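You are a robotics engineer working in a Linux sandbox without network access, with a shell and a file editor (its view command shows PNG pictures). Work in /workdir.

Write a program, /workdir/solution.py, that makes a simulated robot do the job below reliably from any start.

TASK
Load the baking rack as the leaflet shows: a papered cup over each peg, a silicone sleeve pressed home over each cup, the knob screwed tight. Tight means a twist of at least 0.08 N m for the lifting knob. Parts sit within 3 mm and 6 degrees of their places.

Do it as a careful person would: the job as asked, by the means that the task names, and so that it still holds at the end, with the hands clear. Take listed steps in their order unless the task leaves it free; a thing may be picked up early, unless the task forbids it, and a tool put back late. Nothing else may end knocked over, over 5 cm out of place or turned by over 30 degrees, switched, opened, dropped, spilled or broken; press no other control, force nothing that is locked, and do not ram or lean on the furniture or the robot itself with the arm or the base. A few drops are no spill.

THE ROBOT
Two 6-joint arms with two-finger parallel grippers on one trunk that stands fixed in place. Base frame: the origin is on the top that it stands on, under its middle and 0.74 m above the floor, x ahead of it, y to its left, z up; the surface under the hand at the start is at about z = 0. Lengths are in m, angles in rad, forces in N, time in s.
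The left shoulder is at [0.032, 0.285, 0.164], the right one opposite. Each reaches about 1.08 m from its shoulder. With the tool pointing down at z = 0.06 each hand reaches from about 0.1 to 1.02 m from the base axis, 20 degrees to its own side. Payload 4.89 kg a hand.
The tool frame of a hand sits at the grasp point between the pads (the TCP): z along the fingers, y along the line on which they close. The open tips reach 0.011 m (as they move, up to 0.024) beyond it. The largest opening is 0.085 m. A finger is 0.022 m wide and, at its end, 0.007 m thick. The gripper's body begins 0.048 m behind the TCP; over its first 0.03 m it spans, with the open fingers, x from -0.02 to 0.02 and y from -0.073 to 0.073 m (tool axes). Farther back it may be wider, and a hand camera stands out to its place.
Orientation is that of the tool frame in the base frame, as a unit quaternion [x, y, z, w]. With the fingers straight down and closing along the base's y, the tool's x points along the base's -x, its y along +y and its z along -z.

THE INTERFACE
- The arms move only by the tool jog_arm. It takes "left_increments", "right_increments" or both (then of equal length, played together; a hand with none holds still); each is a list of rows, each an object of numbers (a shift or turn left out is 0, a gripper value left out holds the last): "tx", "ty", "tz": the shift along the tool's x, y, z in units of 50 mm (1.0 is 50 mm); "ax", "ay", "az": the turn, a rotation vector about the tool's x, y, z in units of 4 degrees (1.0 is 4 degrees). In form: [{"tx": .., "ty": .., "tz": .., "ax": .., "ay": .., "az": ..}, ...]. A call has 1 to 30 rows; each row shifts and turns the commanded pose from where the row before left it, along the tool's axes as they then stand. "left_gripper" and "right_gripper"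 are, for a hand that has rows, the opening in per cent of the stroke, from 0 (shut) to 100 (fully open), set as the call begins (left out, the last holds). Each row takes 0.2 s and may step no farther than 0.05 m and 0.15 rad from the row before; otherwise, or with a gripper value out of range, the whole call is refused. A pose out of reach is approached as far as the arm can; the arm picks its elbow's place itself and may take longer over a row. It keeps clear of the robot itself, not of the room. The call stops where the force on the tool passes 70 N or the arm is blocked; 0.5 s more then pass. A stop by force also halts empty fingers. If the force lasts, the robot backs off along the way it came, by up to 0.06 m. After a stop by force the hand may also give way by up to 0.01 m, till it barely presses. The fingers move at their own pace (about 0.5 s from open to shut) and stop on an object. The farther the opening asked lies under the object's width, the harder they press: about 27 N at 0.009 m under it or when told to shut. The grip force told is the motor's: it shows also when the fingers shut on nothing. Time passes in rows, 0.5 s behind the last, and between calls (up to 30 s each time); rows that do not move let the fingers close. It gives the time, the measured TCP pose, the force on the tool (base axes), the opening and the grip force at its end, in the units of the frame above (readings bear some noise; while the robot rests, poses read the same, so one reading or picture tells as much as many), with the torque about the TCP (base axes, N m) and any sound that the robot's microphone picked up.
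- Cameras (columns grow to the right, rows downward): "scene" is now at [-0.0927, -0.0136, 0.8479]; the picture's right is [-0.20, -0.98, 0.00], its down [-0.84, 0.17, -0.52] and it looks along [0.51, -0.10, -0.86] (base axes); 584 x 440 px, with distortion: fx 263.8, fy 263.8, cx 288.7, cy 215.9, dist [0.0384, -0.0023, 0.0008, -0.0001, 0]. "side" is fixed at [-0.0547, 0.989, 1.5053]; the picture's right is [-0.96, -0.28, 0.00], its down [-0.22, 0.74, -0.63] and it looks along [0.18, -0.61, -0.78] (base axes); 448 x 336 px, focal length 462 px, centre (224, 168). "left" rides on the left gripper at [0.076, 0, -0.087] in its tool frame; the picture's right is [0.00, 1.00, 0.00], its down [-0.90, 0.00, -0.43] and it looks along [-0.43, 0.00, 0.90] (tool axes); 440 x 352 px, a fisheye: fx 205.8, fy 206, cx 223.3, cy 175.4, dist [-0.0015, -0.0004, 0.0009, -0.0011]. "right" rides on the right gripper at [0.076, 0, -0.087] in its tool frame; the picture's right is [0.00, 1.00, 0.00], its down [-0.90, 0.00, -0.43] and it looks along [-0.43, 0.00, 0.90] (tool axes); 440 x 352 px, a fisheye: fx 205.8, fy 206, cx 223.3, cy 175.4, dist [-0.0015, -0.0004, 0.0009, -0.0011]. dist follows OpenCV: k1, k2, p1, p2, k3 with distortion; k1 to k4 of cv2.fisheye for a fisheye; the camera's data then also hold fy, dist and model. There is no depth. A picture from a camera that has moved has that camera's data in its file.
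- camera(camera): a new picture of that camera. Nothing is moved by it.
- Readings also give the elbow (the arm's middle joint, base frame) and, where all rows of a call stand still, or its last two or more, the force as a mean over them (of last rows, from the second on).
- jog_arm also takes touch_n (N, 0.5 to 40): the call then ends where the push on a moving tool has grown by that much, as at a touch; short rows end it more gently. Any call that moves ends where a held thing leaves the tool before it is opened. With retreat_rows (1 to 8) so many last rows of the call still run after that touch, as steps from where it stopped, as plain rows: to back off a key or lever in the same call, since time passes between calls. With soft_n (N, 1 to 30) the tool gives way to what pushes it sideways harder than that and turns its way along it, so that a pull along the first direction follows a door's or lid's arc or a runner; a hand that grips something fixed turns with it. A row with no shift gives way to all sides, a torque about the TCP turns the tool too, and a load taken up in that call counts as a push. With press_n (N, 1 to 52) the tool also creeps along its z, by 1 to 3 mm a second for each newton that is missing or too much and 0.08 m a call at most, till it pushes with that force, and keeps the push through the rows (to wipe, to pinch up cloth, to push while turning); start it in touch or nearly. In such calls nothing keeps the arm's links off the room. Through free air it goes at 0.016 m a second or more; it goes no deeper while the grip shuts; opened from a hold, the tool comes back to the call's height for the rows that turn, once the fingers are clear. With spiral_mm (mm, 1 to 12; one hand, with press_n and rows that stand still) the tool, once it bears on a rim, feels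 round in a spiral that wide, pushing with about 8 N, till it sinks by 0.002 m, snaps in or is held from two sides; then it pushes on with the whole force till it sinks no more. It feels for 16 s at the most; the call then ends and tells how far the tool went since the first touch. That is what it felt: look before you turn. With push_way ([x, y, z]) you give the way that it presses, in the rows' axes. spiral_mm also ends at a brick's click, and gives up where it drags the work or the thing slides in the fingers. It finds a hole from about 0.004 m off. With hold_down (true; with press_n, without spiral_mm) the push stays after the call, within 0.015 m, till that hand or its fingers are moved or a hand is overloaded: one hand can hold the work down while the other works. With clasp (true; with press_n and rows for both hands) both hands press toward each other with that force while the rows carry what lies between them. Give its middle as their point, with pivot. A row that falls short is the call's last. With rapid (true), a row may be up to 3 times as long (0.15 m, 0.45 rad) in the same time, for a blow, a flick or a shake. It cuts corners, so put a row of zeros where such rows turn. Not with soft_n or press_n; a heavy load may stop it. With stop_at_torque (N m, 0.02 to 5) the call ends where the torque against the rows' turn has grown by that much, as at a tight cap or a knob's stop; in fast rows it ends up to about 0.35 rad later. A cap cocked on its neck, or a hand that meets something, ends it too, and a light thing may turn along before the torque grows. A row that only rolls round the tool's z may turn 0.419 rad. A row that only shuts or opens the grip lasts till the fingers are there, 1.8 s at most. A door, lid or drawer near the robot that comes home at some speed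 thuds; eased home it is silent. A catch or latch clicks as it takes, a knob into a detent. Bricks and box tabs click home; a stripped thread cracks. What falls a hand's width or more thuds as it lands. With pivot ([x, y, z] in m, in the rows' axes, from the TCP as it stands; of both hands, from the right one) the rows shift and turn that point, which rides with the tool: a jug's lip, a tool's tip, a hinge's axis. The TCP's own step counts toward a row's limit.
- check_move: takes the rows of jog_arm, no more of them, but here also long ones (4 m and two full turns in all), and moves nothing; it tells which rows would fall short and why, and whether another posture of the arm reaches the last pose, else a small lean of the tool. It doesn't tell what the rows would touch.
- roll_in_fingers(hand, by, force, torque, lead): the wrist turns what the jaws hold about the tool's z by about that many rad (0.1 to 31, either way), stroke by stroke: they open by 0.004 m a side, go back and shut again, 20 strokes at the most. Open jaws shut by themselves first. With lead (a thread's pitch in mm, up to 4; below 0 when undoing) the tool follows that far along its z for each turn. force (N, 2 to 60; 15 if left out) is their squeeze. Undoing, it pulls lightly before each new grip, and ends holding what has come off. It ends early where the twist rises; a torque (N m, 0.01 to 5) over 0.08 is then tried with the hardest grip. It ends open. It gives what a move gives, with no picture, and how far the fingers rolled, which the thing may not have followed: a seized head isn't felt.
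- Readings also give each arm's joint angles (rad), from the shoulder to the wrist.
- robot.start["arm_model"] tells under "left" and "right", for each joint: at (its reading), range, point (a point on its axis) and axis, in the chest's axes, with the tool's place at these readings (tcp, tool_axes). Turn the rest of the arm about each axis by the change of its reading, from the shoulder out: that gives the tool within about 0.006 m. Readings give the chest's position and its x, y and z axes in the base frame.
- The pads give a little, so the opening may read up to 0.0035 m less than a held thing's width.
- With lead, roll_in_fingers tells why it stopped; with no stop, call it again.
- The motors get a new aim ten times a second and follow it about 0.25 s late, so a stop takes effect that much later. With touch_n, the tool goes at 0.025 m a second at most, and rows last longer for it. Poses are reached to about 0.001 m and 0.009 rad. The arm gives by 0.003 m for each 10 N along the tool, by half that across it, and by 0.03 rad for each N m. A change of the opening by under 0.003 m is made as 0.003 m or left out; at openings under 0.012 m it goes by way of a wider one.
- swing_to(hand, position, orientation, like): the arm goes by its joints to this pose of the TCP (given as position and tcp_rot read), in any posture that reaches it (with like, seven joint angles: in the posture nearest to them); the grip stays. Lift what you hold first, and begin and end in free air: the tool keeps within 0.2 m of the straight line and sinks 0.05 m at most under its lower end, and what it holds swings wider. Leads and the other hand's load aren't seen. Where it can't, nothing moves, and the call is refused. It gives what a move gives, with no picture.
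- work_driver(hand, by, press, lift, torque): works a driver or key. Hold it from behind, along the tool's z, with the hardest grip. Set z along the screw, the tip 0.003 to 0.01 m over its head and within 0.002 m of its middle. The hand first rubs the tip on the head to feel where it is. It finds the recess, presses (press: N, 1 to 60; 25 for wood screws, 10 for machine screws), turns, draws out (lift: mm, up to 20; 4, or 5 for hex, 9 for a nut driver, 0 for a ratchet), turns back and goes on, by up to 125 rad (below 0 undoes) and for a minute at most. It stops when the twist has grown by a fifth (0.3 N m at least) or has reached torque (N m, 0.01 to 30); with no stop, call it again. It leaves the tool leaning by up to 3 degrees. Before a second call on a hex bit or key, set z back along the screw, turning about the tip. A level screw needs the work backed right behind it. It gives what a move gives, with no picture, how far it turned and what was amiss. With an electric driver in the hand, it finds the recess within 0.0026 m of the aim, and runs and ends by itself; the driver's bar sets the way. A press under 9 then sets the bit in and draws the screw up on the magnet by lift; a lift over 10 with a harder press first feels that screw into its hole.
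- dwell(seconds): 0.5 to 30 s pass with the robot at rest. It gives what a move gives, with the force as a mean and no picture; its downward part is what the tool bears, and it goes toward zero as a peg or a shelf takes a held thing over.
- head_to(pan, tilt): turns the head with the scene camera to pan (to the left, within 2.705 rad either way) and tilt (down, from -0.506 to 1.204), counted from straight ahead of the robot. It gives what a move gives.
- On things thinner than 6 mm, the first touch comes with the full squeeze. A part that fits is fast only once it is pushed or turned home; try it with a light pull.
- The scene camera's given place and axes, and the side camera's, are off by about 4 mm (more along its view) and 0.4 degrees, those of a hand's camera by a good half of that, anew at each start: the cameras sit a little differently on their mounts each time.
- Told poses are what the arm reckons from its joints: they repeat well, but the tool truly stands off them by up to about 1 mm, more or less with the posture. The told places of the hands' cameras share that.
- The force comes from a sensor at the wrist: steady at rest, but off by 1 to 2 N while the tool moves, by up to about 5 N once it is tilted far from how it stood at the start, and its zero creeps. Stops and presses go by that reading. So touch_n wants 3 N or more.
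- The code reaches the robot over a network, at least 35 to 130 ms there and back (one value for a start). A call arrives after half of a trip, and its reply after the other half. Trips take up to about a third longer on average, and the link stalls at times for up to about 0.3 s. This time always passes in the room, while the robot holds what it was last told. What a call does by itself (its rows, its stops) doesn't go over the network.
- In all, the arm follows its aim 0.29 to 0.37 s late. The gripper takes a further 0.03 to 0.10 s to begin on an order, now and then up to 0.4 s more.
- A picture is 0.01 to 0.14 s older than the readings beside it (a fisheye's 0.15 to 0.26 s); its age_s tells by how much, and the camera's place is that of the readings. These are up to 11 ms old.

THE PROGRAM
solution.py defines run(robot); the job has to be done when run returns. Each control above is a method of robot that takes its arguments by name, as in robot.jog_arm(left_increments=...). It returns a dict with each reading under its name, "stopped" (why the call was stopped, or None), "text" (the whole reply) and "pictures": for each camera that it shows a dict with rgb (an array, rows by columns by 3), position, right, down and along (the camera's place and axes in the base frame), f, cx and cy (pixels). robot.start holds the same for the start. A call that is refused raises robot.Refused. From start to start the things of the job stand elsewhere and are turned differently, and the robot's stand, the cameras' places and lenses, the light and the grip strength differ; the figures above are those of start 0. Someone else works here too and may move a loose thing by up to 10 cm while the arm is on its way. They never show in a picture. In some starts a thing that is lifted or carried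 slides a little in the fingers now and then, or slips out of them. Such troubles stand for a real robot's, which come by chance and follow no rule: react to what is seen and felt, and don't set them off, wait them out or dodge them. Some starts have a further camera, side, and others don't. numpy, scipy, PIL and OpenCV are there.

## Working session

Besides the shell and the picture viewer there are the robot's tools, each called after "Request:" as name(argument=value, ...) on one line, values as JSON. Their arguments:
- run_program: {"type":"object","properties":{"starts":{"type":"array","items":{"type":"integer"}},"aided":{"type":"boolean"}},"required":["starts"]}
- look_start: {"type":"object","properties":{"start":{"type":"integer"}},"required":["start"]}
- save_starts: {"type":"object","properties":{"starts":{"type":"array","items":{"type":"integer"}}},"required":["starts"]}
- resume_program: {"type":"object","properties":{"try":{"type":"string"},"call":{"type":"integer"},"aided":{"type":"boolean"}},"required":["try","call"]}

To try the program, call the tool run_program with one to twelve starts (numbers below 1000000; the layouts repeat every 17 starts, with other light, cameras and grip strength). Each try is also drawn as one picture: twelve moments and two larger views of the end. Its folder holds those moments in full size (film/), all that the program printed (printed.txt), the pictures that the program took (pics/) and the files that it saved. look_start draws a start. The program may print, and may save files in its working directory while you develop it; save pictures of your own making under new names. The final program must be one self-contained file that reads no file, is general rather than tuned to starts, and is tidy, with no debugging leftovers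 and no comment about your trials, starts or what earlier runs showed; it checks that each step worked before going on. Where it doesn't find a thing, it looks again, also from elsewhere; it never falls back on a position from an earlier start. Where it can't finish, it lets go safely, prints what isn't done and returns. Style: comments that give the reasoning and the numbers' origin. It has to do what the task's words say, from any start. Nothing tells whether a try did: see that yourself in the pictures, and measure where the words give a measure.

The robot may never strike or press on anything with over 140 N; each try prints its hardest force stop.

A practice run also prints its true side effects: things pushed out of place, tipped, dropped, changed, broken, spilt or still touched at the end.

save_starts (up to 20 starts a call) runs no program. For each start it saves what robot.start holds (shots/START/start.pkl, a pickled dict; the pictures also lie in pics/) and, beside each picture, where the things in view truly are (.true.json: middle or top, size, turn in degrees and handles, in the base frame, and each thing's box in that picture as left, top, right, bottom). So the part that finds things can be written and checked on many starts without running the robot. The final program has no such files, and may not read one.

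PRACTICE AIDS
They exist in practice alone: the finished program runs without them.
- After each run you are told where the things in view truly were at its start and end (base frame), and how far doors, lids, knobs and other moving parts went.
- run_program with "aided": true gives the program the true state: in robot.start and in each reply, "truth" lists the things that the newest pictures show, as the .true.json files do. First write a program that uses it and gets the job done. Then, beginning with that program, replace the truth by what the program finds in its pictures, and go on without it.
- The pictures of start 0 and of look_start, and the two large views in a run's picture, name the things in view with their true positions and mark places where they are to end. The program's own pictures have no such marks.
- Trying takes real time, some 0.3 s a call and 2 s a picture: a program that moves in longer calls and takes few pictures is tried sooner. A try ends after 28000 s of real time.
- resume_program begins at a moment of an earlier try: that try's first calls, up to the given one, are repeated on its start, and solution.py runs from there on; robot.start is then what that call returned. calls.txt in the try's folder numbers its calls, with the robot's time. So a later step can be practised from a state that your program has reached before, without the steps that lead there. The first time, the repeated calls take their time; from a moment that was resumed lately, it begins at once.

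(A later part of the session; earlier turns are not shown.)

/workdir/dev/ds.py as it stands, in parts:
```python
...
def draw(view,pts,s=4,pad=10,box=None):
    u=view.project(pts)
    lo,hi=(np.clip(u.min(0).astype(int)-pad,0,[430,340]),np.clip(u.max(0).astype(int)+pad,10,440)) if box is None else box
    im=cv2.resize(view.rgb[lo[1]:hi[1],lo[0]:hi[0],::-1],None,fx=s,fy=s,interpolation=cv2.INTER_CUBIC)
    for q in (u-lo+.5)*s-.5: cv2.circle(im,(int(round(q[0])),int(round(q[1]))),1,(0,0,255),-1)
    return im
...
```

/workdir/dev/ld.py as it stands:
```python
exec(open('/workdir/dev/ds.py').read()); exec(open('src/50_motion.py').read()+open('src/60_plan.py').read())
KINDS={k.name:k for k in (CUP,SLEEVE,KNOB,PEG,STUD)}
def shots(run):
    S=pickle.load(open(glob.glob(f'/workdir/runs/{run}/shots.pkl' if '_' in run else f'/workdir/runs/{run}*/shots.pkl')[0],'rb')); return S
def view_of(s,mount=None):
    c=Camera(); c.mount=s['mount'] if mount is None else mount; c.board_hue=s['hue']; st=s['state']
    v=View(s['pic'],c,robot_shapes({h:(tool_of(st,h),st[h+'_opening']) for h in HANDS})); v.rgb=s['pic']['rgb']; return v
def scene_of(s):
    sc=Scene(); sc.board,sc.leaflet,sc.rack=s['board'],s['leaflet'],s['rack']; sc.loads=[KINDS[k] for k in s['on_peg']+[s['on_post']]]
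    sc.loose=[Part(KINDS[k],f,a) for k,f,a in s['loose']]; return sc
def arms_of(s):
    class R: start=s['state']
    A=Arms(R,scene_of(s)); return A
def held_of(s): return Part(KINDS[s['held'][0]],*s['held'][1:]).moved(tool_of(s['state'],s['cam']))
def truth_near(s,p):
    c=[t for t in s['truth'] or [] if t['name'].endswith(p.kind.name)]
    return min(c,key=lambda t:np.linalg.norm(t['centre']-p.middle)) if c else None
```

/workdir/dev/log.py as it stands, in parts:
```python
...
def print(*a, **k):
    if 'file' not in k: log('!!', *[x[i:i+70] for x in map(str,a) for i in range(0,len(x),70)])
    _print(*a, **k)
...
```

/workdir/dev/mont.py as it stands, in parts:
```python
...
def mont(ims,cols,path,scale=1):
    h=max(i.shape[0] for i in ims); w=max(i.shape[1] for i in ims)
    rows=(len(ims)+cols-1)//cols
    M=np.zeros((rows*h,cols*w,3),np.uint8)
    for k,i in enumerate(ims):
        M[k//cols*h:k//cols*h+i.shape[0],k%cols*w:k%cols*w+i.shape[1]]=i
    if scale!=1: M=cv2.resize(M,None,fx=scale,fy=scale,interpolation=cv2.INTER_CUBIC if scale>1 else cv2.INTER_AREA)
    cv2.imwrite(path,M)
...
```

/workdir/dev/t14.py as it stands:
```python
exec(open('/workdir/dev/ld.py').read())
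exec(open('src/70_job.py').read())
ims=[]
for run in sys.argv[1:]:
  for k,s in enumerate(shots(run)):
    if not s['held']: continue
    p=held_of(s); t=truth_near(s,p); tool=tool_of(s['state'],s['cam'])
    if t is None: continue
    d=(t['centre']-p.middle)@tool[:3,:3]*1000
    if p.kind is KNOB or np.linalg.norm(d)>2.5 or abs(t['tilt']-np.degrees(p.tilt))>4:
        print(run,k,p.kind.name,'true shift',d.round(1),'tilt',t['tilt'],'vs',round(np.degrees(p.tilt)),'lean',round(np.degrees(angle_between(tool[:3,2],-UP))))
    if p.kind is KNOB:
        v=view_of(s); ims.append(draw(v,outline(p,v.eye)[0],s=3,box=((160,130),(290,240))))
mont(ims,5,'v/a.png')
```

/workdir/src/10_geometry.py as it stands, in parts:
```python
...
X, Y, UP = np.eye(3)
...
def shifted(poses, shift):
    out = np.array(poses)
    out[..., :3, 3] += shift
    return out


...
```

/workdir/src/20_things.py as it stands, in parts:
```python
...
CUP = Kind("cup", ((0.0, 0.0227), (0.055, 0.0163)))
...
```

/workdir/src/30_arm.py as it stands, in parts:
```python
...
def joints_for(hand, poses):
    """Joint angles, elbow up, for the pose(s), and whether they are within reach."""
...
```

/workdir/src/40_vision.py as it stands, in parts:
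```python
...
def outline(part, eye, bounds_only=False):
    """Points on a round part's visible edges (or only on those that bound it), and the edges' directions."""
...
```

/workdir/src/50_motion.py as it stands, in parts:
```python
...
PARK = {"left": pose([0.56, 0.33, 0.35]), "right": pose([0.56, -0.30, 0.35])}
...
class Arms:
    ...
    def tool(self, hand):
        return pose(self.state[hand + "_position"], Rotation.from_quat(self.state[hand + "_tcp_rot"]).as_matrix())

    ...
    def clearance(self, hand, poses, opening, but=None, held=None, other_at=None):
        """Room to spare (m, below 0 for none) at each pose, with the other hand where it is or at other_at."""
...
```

Request:
run_program(starts=[9,19,20,22,23,24,25,27,28,29,30,31], aided=true)

```text
start 9: the program ran to its end; ended at 751 s after 452 calls; force stops 0; side effects: none; picture: runs/014_start9/film.png
truly, at the start (base frame, m): papered shot cup middle [0.155, 0.198, 0.019], turned -100.0 degrees; papered shot cup middle [0.454, 0.203, 0.028], turned 79.0 degrees; papered shot cup middle [0.334, 0.317, 0.039], turned -22.0 degrees; papered shot cup middle [0.37, 0.145, 0.039], turned 127.0 degrees; silicone sleeve middle [0.382, -0.165, 0.037], turned 85.0 degrees; silicone sleeve middle [0.344, -0.309, 0.037], turned -37.0 degrees; silicone sleeve middle [0.257, -0.349, 0.032], turned -29.0 degrees; silicone sleeve middle [0.458, -0.179, 0.026], turned 178.0 degrees; lifting knob middle [0.15, -0.109, 0.011], turned -106.0 degrees; baking rack leaflet middle [0.617, 0.01, 0.133], turned -89.0 degrees; baking rack middle [0.31, 0.0, 0.061], turned -90.0 degrees; baking work board middle [0.31, 0.0, 0.006], turned -90.0 degrees
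truly, at the end (base frame, m): papered shot cup middle [0.349, -0.039, 0.048], turned -128.0 degrees; papered shot cup middle [0.349, 0.036, 0.048], turned 122.0 degrees; papered shot cup middle [0.272, -0.039, 0.048], turned -67.0 degrees; papered shot cup middle [0.273, 0.037, 0.048], turned 113.0 degrees; silicone sleeve middle [0.349, -0.039, 0.046], turned 17.0 degrees; silicone sleeve middle [0.349, 0.036, 0.046], turned 16.0 degrees; silicone sleeve middle [0.273, 0.037, 0.046], turned 11.0 degrees; silicone sleeve middle [0.272, -0.039, 0.046], turned -49.0 degrees; lifting knob middle [0.311, 0.0, 0.112], turned -16.0 degrees; baking rack leaflet middle [0.617, 0.01, 0.133], turned -89.0 degrees
Looking again: the fingers shut to 0 mm on the cup.
Looking again: the cup slipped out of the left hand.
The rack is loaded.

start 19: the program ran to its end; ended at 650 s after 368 calls; force stops 0; side effects: none; picture: runs/014_start19/film.png
truly, at the start (base frame, m): papered shot cup middle [0.47, 0.253, 0.032], turned 82.0 degrees; papered shot cup middle [0.347, 0.318, 0.039], turned -68.0 degrees; papered shot cup middle [0.31, 0.142, 0.039], turned -156.0 degrees; papered shot cup middle [0.247, 0.259, 0.039], turned -139.0 degrees; silicone sleeve middle [0.411, -0.129, 0.037], turned 169.0 degrees; silicone sleeve middle [0.419, -0.24, 0.037], turned 70.0 degrees; silicone sleeve middle [0.233, -0.316, 0.037], turned -57.0 degrees; silicone sleeve middle [0.207, -0.21, 0.037], turned -118.0 degrees; lifting knob middle [0.324, -0.342, 0.014], turned 43.0 degrees; baking rack leaflet middle [0.597, 0.057, 0.133], turned -86.0 degrees; baking rack middle [0.31, 0.0, 0.061], turned -90.0 degrees; baking work board middle [0.31, 0.0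, 0.006], turned -90.0 degrees
truly, at the end (base frame, m): papered shot cup middle [0.331, -0.015, 0.048], turned 157.0 degrees; papered shot cup middle [0.254, -0.016, 0.048], turned -113.0 degrees; papered shot cup middle [0.253, 0.06, 0.048], turned -170.0 degrees; papered shot cup middle [0.33, 0.061, 0.048], turned 117.0 degrees; silicone sleeve middle [0.331, -0.015, 0.046], turned -97.0 degrees; silicone sleeve middle [0.33, 0.061, 0.046], turned 106.0 degrees; silicone sleeve middle [0.253, 0.06, 0.046], turned -122.0 degrees; silicone sleeve middle [0.254, -0.016, 0.046], turned -131.0 degrees; lifting knob middle [0.291, 0.023, 0.112], turned -144.0 degrees; baking rack leaflet middle [0.597, 0.057, 0.133], turned -86.0 degrees
Looking again: the rack is not where it was seen.
The rack is loaded.

start 20: the program ran to its end; ended at 615 s after 350 calls; force stops 0; side effects: none; picture: runs/014_start20/film.png
truly, at the start (base frame, m): papered shot cup middle [0.358, 0.246, 0.039], turned -111.0 degrees; papered shot cup middle [0.294, 0.414, 0.039], turned -51.0 degrees; papered shot cup middle [0.102, 0.275, 0.019], turned 92.0 degrees; papered shot cup middle [0.371, 0.327, 0.039], turned 170.0 degrees; silicone sleeve middle [0.346, -0.202, 0.037], turned -5.0 degrees; silicone sleeve middle [0.235, -0.275, 0.026], turned 90.0 degrees; silicone sleeve middle [0.328, -0.052, 0.037], turned 114.0 degrees; silicone sleeve middle [0.168, -0.041, 0.037], turned -167.0 degrees; lifting knob middle [0.214, -0.19, 0.022], turned 79.0 degrees; baking rack leaflet middle [0.531, 0.132, 0.133], turned -96.0 degrees; baking rack middle [0.26, 0.1, 0.061], turned -90.0 degrees; baking work board middle [0.26, 0.1, 0.006], turned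 -90.0 degrees
truly, at the end (base frame, m): papered shot cup middle [0.3, 0.139, 0.048], turned 174.0 degrees; papered shot cup middle [0.299, 0.062, 0.048], turned -96.0 degrees; papered shot cup middle [0.222, 0.064, 0.048], turned 36.0 degrees; papered shot cup middle [0.224, 0.139, 0.048], turned -131.0 degrees; silicone sleeve middle [0.3, 0.139, 0.046], turned 36.0 degrees; silicone sleeve middle [0.224, 0.139, 0.046], turned 121.0 degrees; silicone sleeve middle [0.299, 0.062, 0.046], turned -159.0 degrees; silicone sleeve middle [0.222, 0.064, 0.046], turned -97.0 degrees; lifting knob middle [0.261, 0.101, 0.112], turned -68.0 degrees; baking rack leaflet middle [0.531, 0.132, 0.133], turned -96.0 degrees
The rack is loaded.

start 22: the program ran to its end; ended at 598 s after 358 calls; force stops 0; side effects: none; picture: runs/014_start22/film.png
truly, at the start (base frame, m): papered shot cup middle [0.296, 0.325, 0.039], turned -58.0 degrees; papered shot cup middle [0.402, 0.222, 0.039], turned -179.0 degrees; papered shot cup middle [0.303, 0.148, 0.039], turned 146.0 degrees; papered shot cup middle [0.157, 0.167, 0.019], turned -96.0 degrees; silicone sleeve middle [0.411, -0.298, 0.037], turned -88.0 degrees; silicone sleeve middle [0.289, -0.375, 0.026], turned 105.0 degrees; silicone sleeve middle [0.442, -0.2, 0.032], turned 137.0 degrees; silicone sleeve middle [0.322, -0.19, 0.037], turned 108.0 degrees; lifting knob middle [0.241, -0.214, 0.022], turned -103.0 degrees; baking rack leaflet middle [0.6, 0.028, 0.133], turned -93.0 degrees; baking rack middle [0.31, 0.0, 0.061], turned -90.0 degrees; baking work board middle [0.31, 0.0, 0.006], turned -90.0 degrees
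truly, at the end (base frame, m): papered shot cup middle [0.273, -0.037, 0.048], turned -100.0 degrees; papered shot cup middle [0.347, 0.039, 0.048], turned -119.0 degrees; papered shot cup middle [0.271, 0.038, 0.048], turned 131.0 degrees; papered shot cup middle [0.348, -0.038, 0.048], turned -104.0 degrees; silicone sleeve middle [0.348, -0.038, 0.046], turned -136.0 degrees; silicone sleeve middle [0.347, 0.039, 0.046], turned 164.0 degrees; silicone sleeve middle [0.271, 0.038, 0.046], turned 131.0 degrees; silicone sleeve middle [0.273, -0.037, 0.046], turned 140.0 degrees; lifting knob middle [0.31, 0.001, 0.112], turned 74.0 degrees; baking rack leaflet middle [0.6, 0.028, 0.133], turned -93.0 degrees
Looking again: the cup slipped out of the left hand.
The rack is loaded.

start 23: the program ran to its end; ended at 804 s after 471 calls; force stops 0; side effects: none; picture: runs/014_start23/film.png
truly, at the start (base frame, m): papered shot cup middle [0.109, 0.188, 0.019], turned -77.0 degrees; papered shot cup middle [0.357, 0.246, 0.039], turned -55.0 degrees; papered shot cup middle [0.401, 0.09, 0.032], turned -144.0 degrees; papered shot cup middle [0.31, 0.149, 0.039], turned -97.0 degrees; silicone sleeve middle [0.127, -0.23, 0.032], turned -18.0 degrees; silicone sleeve middle [0.402, -0.17, 0.026], turned -154.0 degrees; silicone sleeve middle [0.235, -0.195, 0.037], turned -148.0 degrees; silicone sleeve middle [0.35, -0.357, 0.031], turned -97.0 degrees; lifting knob middle [0.273, -0.392, 0.011], turned -150.0 degrees; baking rack leaflet middle [0.561, -0.015, 0.133], turned -90.0 degrees
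truly, at the end (base frame, m): papered shot cup middle [0.222, -0.038, 0.048], turned 33.0 degrees; papered shot cup middle [0.222, 0.038, 0.048], turned -177.0 degrees; papered shot cup middle [0.297, -0.039, 0.048], turned 117.0 degrees; papered shot cup middle [0.297, 0.037, 0.048], turned -23.0 degrees; silicone sleeve middle [0.222, 0.038, 0.046], turned -79.0 degrees; silicone sleeve middle [0.222, -0.038, 0.046], turned -116.0 degrees; silicone sleeve middle [0.297, -0.039, 0.046], turned -169.0 degrees; silicone sleeve middle [0.297, 0.037, 0.046], turned -135.0 degrees; lifting knob middle [0.259, 0.0, 0.112], turned 42.0 degrees; baking rack leaflet middle [0.561, -0.015, 0.133], turned -90.0 degrees
Looking again: the cup stuck 20 mm over its seat.
Looking again: the right hand ended 36 mm from its goal (None).
The rack is loaded.

start 24: the program ran to its end; ended at 689 s after 401 calls; force stops 0; side effects: none; picture: runs/014_start24/film.png
truly, at the start (base frame, m): papered shot cup middle [0.223, 0.324, 0.039], turned -22.0 degrees; papered shot cup middle [0.224, 0.223, 0.039], turned -44.0 degrees; papered shot cup middle [0.241, -0.173, 0.039], turned -126.0 degrees; papered shot cup middle [0.42, 0.137, 0.039], turned 140.0 degrees; silicone sleeve middle [0.403, -0.313, 0.037], turned 168.0 degrees; silicone sleeve middle [0.325, -0.284, 0.037], turned -9.0 degrees; silicone sleeve middle [0.363, -0.2, 0.037], turned 78.0 degrees; silicone sleeve middle [0.183, -0.292, 0.034], turned 21.0 degrees; lifting knob middle [0.267, -0.358, 0.011], turned -134.0 degrees; baking rack leaflet middle [0.592, -0.04, 0.133], turned -84.0 degrees; baking rack middle [0.31, 0.0, 0.061], turned -90.0 degrees; baking work board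 middle [0.31, 0.0, 0.006], turned -90.0 degrees
truly, at the end (base frame, m): papered shot cup middle [0.349, -0.039, 0.048], turned -20.0 degrees; papered shot cup middle [0.272, 0.037, 0.048], turned 14.0 degrees; papered shot cup middle [0.274, -0.038, 0.048], turned -95.0 degrees; papered shot cup middle [0.349, 0.038, 0.048], turned 33.0 degrees; silicone sleeve middle [0.272, 0.037, 0.046], turned -122.0 degrees; silicone sleeve middle [0.349, -0.039, 0.046], turned -69.0 degrees; silicone sleeve middle [0.274, -0.038, 0.046], turned 107.0 degrees; silicone sleeve middle [0.349, 0.038, 0.046], turned 33.0 degrees; lifting knob middle [0.31, 0.0, 0.112], turned 24.0 degrees; baking rack leaflet middle [0.592, -0.04, 0.133], turned -84.0 degrees
Looking again: the cup slipped out of the left hand.
Looking again: the fingers shut to 0 mm on the sleeve.
The rack is loaded.

start 25: the program ran to its end; ended at 611 s after 354 calls; force stops 0; side effects: none; picture: runs/014_start25/film.png
truly, at the start (base frame, m): papered shot cup middle [0.199, 0.257, 0.039], turned -112.0 degrees; papered shot cup middle [0.405, 0.271, 0.028], turned 123.0 degrees; papered shot cup middle [0.343, 0.348, 0.039], turned 145.0 degrees; papered shot cup middle [0.34, 0.428, 0.039], turned -6.0 degrees; silicone sleeve middle [0.189, -0.083, 0.037], turned 96.0 degrees; silicone sleeve middle [0.257, -0.296, 0.026], turned 93.0 degrees; silicone sleeve middle [0.221, -0.216, 0.037], turned 53.0 degrees; silicone sleeve middle [0.392, -0.112, 0.032], turned 129.0 degrees; lifting knob middle [0.34, -0.25, 0.011], turned -64.0 degrees; baking rack leaflet middle [0.564, 0.085, 0.133], turned -86.0 degrees; baking rack middle [0.26, 0.1, 0.061], turned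 -90.0 degrees
truly, at the end (base frame, m): papered shot cup middle [0.299, 0.136, 0.048], turned -77.0 degrees; papered shot cup middle [0.222, 0.137, 0.048], turned 78.0 degrees; papered shot cup middle [0.298, 0.061, 0.048], turned 59.0 degrees; papered shot cup middle [0.222, 0.06, 0.048], turned 177.0 degrees; silicone sleeve middle [0.222, 0.06, 0.046], turned 103.0 degrees; silicone sleeve middle [0.222, 0.137, 0.046], turned 133.0 degrees; silicone sleeve middle [0.298, 0.061, 0.046], turned 124.0 degrees; silicone sleeve middle [0.299, 0.136, 0.046], turned -171.0 degrees; lifting knob middle [0.261, 0.099, 0.112], turned -119.0 degrees; baking rack leaflet middle [0.564, 0.085, 0.133], turned -86.0 degrees
Looking again: the cup slipped out of the left hand.
The rack is loaded.

start 27: the program ran to its end; ended at 593 s after 396 calls; force stops 0; side effects: none; picture: runs/014_start27/film.png
truly, at the start (base frame, m): papered shot cup middle [0.41, 0.215, 0.039], turned -102.0 degrees; papered shot cup middle [0.38, 0.303, 0.039], turned -93.0 degrees; papered shot cup middle [0.358, -0.078, 0.039], turned 110.0 degrees; papered shot cup middle [0.169, 0.231, 0.032], turned 151.0 degrees; silicone sleeve middle [0.17, -0.199, 0.031], turned -40.0 degrees; silicone sleeve middle [0.258, -0.307, 0.026], turned -178.0 degrees; silicone sleeve middle [0.456, -0.134, 0.026], turned 78.0 degrees; silicone sleeve middle [0.385, -0.319, 0.026], turned 77.0 degrees; lifting knob middle [0.248, -0.116, 0.022], turned -118.0 degrees; baking rack leaflet middle [0.613, 0.047, 0.133], turned -91.0 degrees; baking rack middle [0.31, 0.05, 0.061], turned -90.0 degrees; baking work board middle [0.31, 0.05, 0.006], turned -90.0 degrees
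truly, at the end (base frame, m): papered shot cup middle [0.349, 0.087, 0.048], turned -43.0 degrees; papered shot cup middle [0.271, 0.089, 0.048], turned 147.0 degrees; papered shot cup middle [0.348, 0.011, 0.048], turned 110.0 degrees; papered shot cup middle [0.272, 0.013, 0.048], turned 78.0 degrees; silicone sleeve middle [0.117, -0.22, 0.026], turned -22.0 degrees; silicone sleeve middle [0.272, 0.013, 0.046], turned -61.0 degrees; silicone sleeve middle [0.348, 0.011, 0.046], turned 15.0 degrees; silicone sleeve middle [0.349, 0.087, 0.046], turned 171.0 degrees; lifting knob middle [0.248, -0.116, 0.022], turned -118.0 degrees; baking rack leaflet middle [0.613, 0.047, 0.133], turned -91.0 degrees
Looking again: the sleeve is not where it was seen.
Looking again: the right hand has no room to look at [ 0.12 -0.22].
Looking again: the right hand has no room to look at [ 0.12 -0.22].
Looking again: the right hand has no room to look at [ 0.12 -0.22].
Looking again: the right hand has no room to look at [ 0.12 -0.22].
Looking again: the right hand has no room to look at [ 0.12 -0.22].
Looking again: the right hand has no room to look at [ 0.12 -0.22].
Looking again: the right hand has no room to look at [ 0.12 -0.22].
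Looking again: the right hand has no room to look at [ 0.12 -0.22].
Looking again: the right hand has no room to look at [ 0.12 -0.22].
Looking again: the right hand has no room to look at [ 0.12 -0.22].
Looking again: the right hand has no room to look at [ 0.12 -0.22].
Looking again: the right hand has no room to look at [ 0.12 -0.22].
Looking again: the right hand has no room to look at [ 0.12 -0.22].
Looking again: the right hand has no room to look at [ 0.12 -0.22].
Giving up: the right hand has no room to look at [ 0.12 -0.22].
Not done: 1 sleeves not pressed home, 1 knob not tight.

start 28: the program crashed; ended at 232 s after 133 calls; force stops 0; side effects: none; picture: runs/014_start28/film.png
truly, at the start (base frame, m): papered shot cup middle [0.405, 0.105, 0.019], turned -86.0 degrees; papered shot cup middle [0.146, 0.186, 0.039], turned 36.0 degrees; papered shot cup middle [0.352, 0.263, 0.039], turned -161.0 degrees; papered shot cup middle [0.271, 0.272, 0.039], turned -175.0 degrees; silicone sleeve middle [0.408, -0.282, 0.026], turned -84.0 degrees; silicone sleeve middle [0.31, -0.198, 0.037], turned 62.0 degrees; silicone sleeve middle [0.27, -0.288, 0.037], turned 100.0 degrees; silicone sleeve middle [0.173, -0.325, 0.037], turned 46.0 degrees; lifting knob middle [0.152, -0.205, 0.022], turned -63.0 degrees; baking rack leaflet middle [0.527, -0.024, 0.133], turned -91.0 degrees
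truly, at the end (base frame, m): papered shot cup middle [0.298, -0.088, 0.048], turned -13.0 degrees; papered shot cup middle [0.222, -0.012, 0.048], turned 52.0 degrees; papered shot cup middle [0.222, -0.087, 0.048], turned 154.0 degrees; papered shot cup middle [0.298, -0.012, 0.048], turned -130.0 degrees; silicone sleeve middle [0.408, -0.282, 0.026], turned -84.0 degrees; silicone sleeve middle [0.31, -0.198, 0.037], turned 62.0 degrees; silicone sleeve middle [0.27, -0.288, 0.037], turned 100.0 degrees; silicone sleeve middle [0.173, -0.325, 0.037], turned 46.0 degrees; lifting knob middle [0.152, -0.205, 0.022], turned -63.0 degrees; baking rack middle [0.26, -0.05, 0.061], turned -90.0 degrees; baking work board middle [0.26, -0.05, 0.006], turned -90.0 degrees; baking rack leaflet middle [0.527, -0.024, 0.133], turned -91.0 degrees
Looking again: no clear way for the left hand.
Giving up: no clear way for the left hand.
Traceback (most recent call last):
  File "solution.py", line 1546, in run
    try: _run(_Spy(robot))
         ~~~~^^^^^^^^^^^^^
  File "solution.py", line 1503, in run
    job.arms.travel(hand, PARK[hand], STROKE)
    ~~~~~~~~~~~~~~~^^^^^^^^^^^^^^^^^^^^^^^^^^
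  File "solution.py", line 905, in travel
    raise Trouble(f"no clear way for the {hand} hand")
<run_path>.Trouble: no clear way for the left hand

start 29: the program ran to its end; ended at 559 s after 344 calls; force stops 0; side effects: none; picture: runs/014_start29/film.png
truly, at the start (base frame, m): papered shot cup middle [0.409, 0.248, 0.039], turned -132.0 degrees; papered shot cup middle [0.258, 0.421, 0.039], turned 153.0 degrees; papered shot cup middle [0.244, 0.339, 0.039], turned -68.0 degrees; papered shot cup middle [0.36, 0.415, 0.039], turned -47.0 degrees; silicone sleeve middle [0.333, -0.16, 0.037], turned -152.0 degrees; silicone sleeve middle [0.451, -0.035, 0.031], turned 120.0 degrees; silicone sleeve middle [0.231, -0.054, 0.037], turned -36.0 degrees; silicone sleeve middle [0.235, -0.205, 0.037], turned 106.0 degrees; lifting knob middle [0.306, -0.249, 0.011], turned -76.0 degrees; baking rack leaflet middle [0.615, 0.045, 0.133], turned -87.0 degrees
truly, at the end (base frame, m): papered shot cup middle [0.348, 0.136, 0.048], turned -75.0 degrees; papered shot cup middle [0.347, 0.061, 0.048], turned 107.0 degrees; papered shot cup middle [0.272, 0.136, 0.048], turned 157.0 degrees; papered shot cup middle [0.272, 0.062, 0.048], turned -61.0 degrees; silicone sleeve middle [0.347, 0.061, 0.046], turned 155.0 degrees; silicone sleeve middle [0.348, 0.136, 0.046], turned -177.0 degrees; silicone sleeve middle [0.272, 0.062, 0.046], turned -66.0 degrees; silicone sleeve middle [0.272, 0.136, 0.046], turned 176.0 degrees; lifting knob middle [0.31, 0.099, 0.112], turned 45.0 degrees; baking rack leaflet middle [0.615, 0.045, 0.133], turned -87.0 degrees
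Looking again: the cup slipped out of the left hand.
The rack is loaded.

start 30: the program ran to its end; ended at 629 s after 365 calls; force stops 0; side effects: none; picture: runs/014_start30/film.png
truly, at the start (base frame, m): papered shot cup middle [0.175, 0.361, 0.033], turned 78.0 degrees; papered shot cup middle [0.421, 0.271, 0.039], turned 174.0 degrees; papered shot cup middle [0.452, 0.002, 0.032], turned 124.0 degrees; papered shot cup middle [0.331, 0.382, 0.039], turned -146.0 degrees; silicone sleeve middle [0.356, -0.281, 0.026], turned 177.0 degrees; silicone sleeve middle [0.219, -0.243, 0.033], turned -32.0 degrees; silicone sleeve middle [0.178, -0.034, 0.032], turned -16.0 degrees; silicone sleeve middle [0.438, -0.122, 0.033], turned -97.0 degrees; lifting knob middle [0.26, -0.032, 0.022], turned 67.0 degrees; baking rack leaflet middle [0.615, 0.057, 0.133], turned -90.0 degrees; baking rack middle [0.31, 0.1, 0.061], turned -90.0 degrees; baking work board middle [0.31, 0.1, 0.006], turned -90.0 degrees
truly, at the end (base frame, m): papered shot cup middle [0.272, 0.062, 0.048], turned 18.0 degrees; papered shot cup middle [0.347, 0.139, 0.048], turned -126.0 degrees; papered shot cup middle [0.348, 0.063, 0.048], turned 79.0 degrees; papered shot cup middle [0.272, 0.138, 0.048], turned 151.0 degrees; silicone sleeve middle [0.272, 0.062, 0.046], turned -114.0 degrees; silicone sleeve middle [0.347, 0.139, 0.046], turned 98.0 degrees; silicone sleeve middle [0.272, 0.138, 0.046], turned -28.0 degrees; silicone sleeve middle [0.348, 0.063, 0.046], turned -95.0 degrees; lifting knob middle [0.31, 0.1, 0.112], turned 178.0 degrees; baking rack leaflet middle [0.615, 0.057, 0.133], turned -90.0 degrees
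Looking again: the left hand ended 18 mm from its goal (stopped in row 7 (left hand): the force on the tool changed by as much as was asked; the commanded pose now lies on the row's line, as far along as the tool got).
The rack is loaded.

start 31: the program ran to its end; ended at 604 s after 354 calls; force stops 0; side effects: none; picture: runs/014_start31/film.png
truly, at the start (base frame, m): papered shot cup middle [0.391, 0.313, 0.039], turned -104.0 degrees; papered shot cup middle [0.158, 0.208, 0.019], turned 97.0 degrees; papered shot cup middle [0.29, 0.191, 0.039], turned -53.0 degrees; papered shot cup middle [0.281, 0.328, 0.039], turned -162.0 degrees; silicone sleeve middle [0.174, -0.258, 0.032], turned -144.0 degrees; silicone sleeve middle [0.45, -0.222, 0.031], turned -176.0 degrees; silicone sleeve middle [0.309, -0.175, 0.037], turned -31.0 degrees; silicone sleeve middle [0.446, -0.129, 0.032], turned -78.0 degrees; lifting knob middle [0.27, -0.315, 0.022], turned -155.0 degrees; baking rack leaflet middle [0.603, -0.022, 0.133], turned -90.0 degrees; baking rack middle [0.31, 0.0, 0.061], turned -90.0 degrees; baking work board middle [0.31, 0.0, 0.006], turned -90.0 degrees
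truly, at the end (base frame, m): papered shot cup middle [0.35, 0.041, 0.048], turned -60.0 degrees; papered shot cup middle [0.348, -0.034, 0.048], turned 22.0 degrees; papered shot cup middle [0.273, 0.042, 0.048], turned -68.0 degrees; papered shot cup middle [0.273, -0.034, 0.048], turned 153.0 degrees; silicone sleeve middle [0.273, 0.042, 0.046], turned -87.0 degrees; silicone sleeve middle [0.35, 0.041, 0.046], turned -124.0 degrees; silicone sleeve middle [0.273, -0.034, 0.046], turned 6.0 degrees; silicone sleeve middle [0.348, -0.034, 0.046], turned -103.0 degrees; lifting knob middle [0.311, 0.003, 0.112], turned 38.0 degrees; baking rack leaflet middle [0.603, -0.022, 0.133], turned -90.0 degrees
The rack is loaded.
```

```bash
cd /workdir; for s in 9 19 22 23 24 25 28 29 30; do echo == $s; grep -v "fit_rack" runs/014_start$s/log.txt | grep -B3 -A1 "!! Looking" | cut -c1-210 | sed 's/<knob[^>]*>//; s/Looking again: //' | awk '{ if ($4=="parts") {n=split($0,a,"<"); o=$1" "$2" "$3" parts"; for(i=2;i<=n;i++) if (a[i] !~ /\] 0d/) o=o" <"a[i]; print o} else print substr($0,1,110)}'; done; grep -h -c snug runs/014*/log.txt | xargs; grep -h snug runs/014*/log.txt | grep -v "[0-9] *$" | head -3;  grep -h " knob [-0-9]* *\[" runs/014*/log.txt | head -0; grep -h "p[0-9]* knob " runs/014*/log.txt | cut -d' ' -f5 | xargs
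```

```text
== 9
73s c40 p12 close <cup [371, 145, 39] 0d> 0.8352 [0.9091] [1]
73s c40 p12 plan left 0 0
79s c43 p12 grip left cup 0 0 None
82s c45 p12 !! the fingers shut to 0 mm on the cup.
98s c58 p16 parts <sleeve [258, -353, 29] 19d>  <cup [155, 199, 19] 97d>  <cup 
114s c65 p18 close <cup [377, 229, 39] 0d> 0.798 [0.8727] [1]
114s c65 p18 plan left 0 1
120s c68 p18 grip left cup 0 0.0382 None
123s c70 p18 !! the cup slipped out of the left hand.
140s c83 p22 parts <cup [155, 199, 20] 97d>  <sleeve [258, -353, 29] 19d>  <sleeve 
== 19
376s c220 p44 held 0.833 [0.0035 -0.0008 -0.0008] 5.755 <sleeve [274, 36, 124] 1d>
383s c226 p46 held 0.8366 [-0.0002 0.0006 -0.0006] 0.4937 <sleeve [290, 179, 77] 6d>
388s c229 p46 lower 0.0023 True [-0.1 0.4 1]
391s c231 p46 !! the rack is not where it was seen.
410s c244 p50 parts
== 22
70s c40 p12 close <cup [303, 149, 38] 0d> 0.8348 [0.9091] [1]
70s c40 p12 plan left 0 1
76s c43 p12 grip left cup 0 0.0387 None
78s c44 p12 !! the cup slipped out of the left hand.
93s c57 p16 parts <sleeve [443, -201, 32] 20d>  <sleeve 
== 23
148s c89 p21 lower 0.0201 True [-0.5 0.5 1]
152s c93 p22 held 0.2139 [0.0002 -0.0001 -0.0027] 5.107 <cup [320, -139, 78] 0d>
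154s c95 p22 lower 0.023 True [-0.3 0.1 1.4]
157s c97 p22 !! the cup stuck 20 mm over its seat.
175s c110 p26 parts <sleeve [127, -230, 32] 18d>  <sleeve [351, -358, 30] 16d>  <cup [112, 189, 20] 101d> 
--
414s c255 p53 lower 0.0034 True [6.2 -0.7 0]
433s c264 p55 close <sleeve [178, -261, 37] 0d> 0.9185 [0.8464] [0.9824]
433s c264 p55 plan right 5.6 1
438s c268 p55 !! the right hand ended 36 mm from its goal (None).
456s c281 p59 parts <sleeve [350, -359, 30] 16d>]
== 24
173s c100 p24 close <cup [223, 325, 38] 0d> 0.8361 [0.8454] [0.6782]
173s c100 p24 plan left 15 3
179s c103 p24 grip left cup 15 0.0392 None
181s c104 p24 !! the cup slipped out of the left hand.
197s c117 p28 parts <sleeve [183, -292, 34] 23d> 
--
295s c175 p39 close <sleeve [324, -284, 37] 0d> 0.8839 [0.8543] [1]
295s c175 p39 plan right 5.6 3
300s c178 p39 grip right sleeve 5.6 0 None
303s c180 p39 !! the fingers shut to 0 mm on the sleeve.
319s c193 p43 parts <sleeve [183, -292, 34] 23d> 
== 25
178s c109 p27 close <cup [340, 428, 39] 0d> 0.8035 [0.8318] [1]
178s c109 p27 plan left 0 2
184s c112 p27 grip left cup 0 0.0392 None
188s c114 p27 !! the cup slipped out of the left hand.
207s c127 p31 parts <sleeve [393, -113, 33] 18d>  
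== 28
221s c126 p28 held 0.735 [-0.0034 0.0002 0.0021] 3.633 <cup [298, -87, 99] 0d>
228s c129 p28 lower -0.0023 True [-0.8 -2.2 -1.2]
232s c133 p29 confirm 0.9023 <cup [298, -88, 48] 0d>
232s c133 p29 !! no clear way for the left hand.
232s c133 p29 !! Giving up: no clear way for the left hand.
== 29
96s c60 p16 close <cup [245, 339, 38] 0d> 0.84 [0.9055] [1]
96s c60 p16 plan left 15 1
102s c63 p16 grip left cup 15 0.0387 None
103s c64 p16 !! the cup slipped out of the left hand.
118s c77 p20 parts <sleeve [451, -36, 32] 16d>  <cup 
== 30
92s c54 p14 confirm 0.7258 <cup [349, 139, 48] 1d>
101s c60 p16 close <cup [330, 383, 38] 0d> 0.7518 [0.8297] [1]
101s c60 p16 plan left 0 1
108s c64 p16 !! the left hand ended 18 mm from its goal (stopped in row  7 (left hand): the force on the tool 
126s c77 p20 parts <sleeve [439, -123, 32] 25d>  <cup [452, 2, 31] 11d>  <sleeve [178, -34, 32] 19d>  <sleeve [219, -244, 32] 22d>  <cup
3 8 5 5 9 6 0 0 5 9 6 5
638s c358 p62 snug [-0.06 0 0.14] -0.063 snap
639s c359 p62 snug [-0.06 0 0.13] -0.033 snap
640s c360 p62 snug [-0.17 -0.02 0.56] -0.01 snap
0 0.0003 0.0005 0.0001 0.0001 -0.0001 -0.0001 -0.0002 0.0001 -0.0006
```

```bash
cd /workdir && grep -v fit_rack runs/014_start23/log.txt | sed -n '/c7[0-9] /,/c97/p' | cut -c1-120 | tail -8; python dev/t14.py 014_start23 | head; python - <<'E'
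exec(open('/workdir/dev/ld.py').read())
S=shots('014_start23'); ims=[]
for k in (18,19,20,21):
    s=S[k]; v=view_of(s)
    p=held_of(s) if s['held'] else [q for q in scene_of(s).loose if q.kind is CUP and q.tilt>1][0]
    ims.append(draw(v,outline(p,v.eye)[0],s=1,box=((0,0),(440,352))))
mont(ims,4,'v/a.png')
s=shots('014_start28')[-1]; A=arms_of(s); t=A.tool('left'); print(t,joints_for('left',t))
for h in np.arange(0,.26,.04): print(h,joints_for('left',shifted(t,h*UP))[0],A.clearance('left',shifted(t,h*UP)[None],.062))
print(joints_for('left',PARK['left']))
E
```

```text
132s c80 p20 close <cup [401, 91, 32] 15d> 0.892 [0.8713] [1]
132s c80 p20 plan left 0 3
138s c83 p20 grip left cup 0 0.0384 None
144s c87 p21 held 0.2792 [0.0019 -0.0001 0.0025] 0.7176 <cup [298, -37, 98] 0d>
148s c89 p21 lower 0.0201 True [-0.5 0.5 1]
152s c93 p22 held 0.2139 [0.0002 -0.0001 -0.0027] 5.107 <cup [320, -139, 78] 0d>
154s c95 p22 lower 0.023 True [-0.3 0.1 1.4]
157s c97 p22 !! Looking again: the cup stuck 20 mm over its seat.
014_start23 20 cup true shift [-3.4 -0.4 19.4] tilt 2 vs 0 lean 0
014_start23 21 cup true shift [-0.7 -0.1 19.3] tilt 10 vs 0 lean 0
014_start23 52 sleeve true shift [-0.7  0.   3.6] tilt 3 vs 0 lean 45
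014_start23 69 sleeve true shift [-2.2  1.1  1.5] tilt 4 vs 0 lean 30
014_start23 77 knob true shift [ 0.4  0.4 -0.4] tilt 1 vs 0 lean 15
014_start23 80 knob true shift [ 0.2 -0.3  0.4] tilt 0 vs 0 lean 0
[[-0.1698  0.9671 -0.1893  0.3148]
 [ 0.6375  0.2542  0.7273 -0.1561]
 [ 0.7516  0.0028 -0.6597  0.1139]
 [ 0.      0.      0.      1.    ]] (array([ 1.0244,  0.946 ,  0.7922,  0.9093,  1.7888, -0.1919]), np.True_)
0.0 [ 1.0244  0.946   0.7922  0.9093  1.7888 -0.1919] [0.0203]
0.04 [ 1.0244  0.9291  0.7211  0.8213  1.7888 -0.1919] [0.0101]
0.08 [ 1.0244  0.9246  0.6275  0.7231  1.7888 -0.1919] [-0.0049]
0.12 [ 1.0244  0.9379  0.5002  0.6091  1.7888 -0.1919] [-0.0058]
0.16 [ 1.0244  0.9877  0.3007  0.4595  1.7888 -0.1919] [-0.0054]
0.2 [ 1.0244  1.088   0.      0.2591  1.7888 -0.1919] [-1.]
0.24 [ 1.0244  1.0461  0.      0.2171  1.7888 -0.1919] [-1.]
(array([-0.0888, -0.0046,  1.5677,  1.5631,  1.5708, -0.0888]), np.True_)
```

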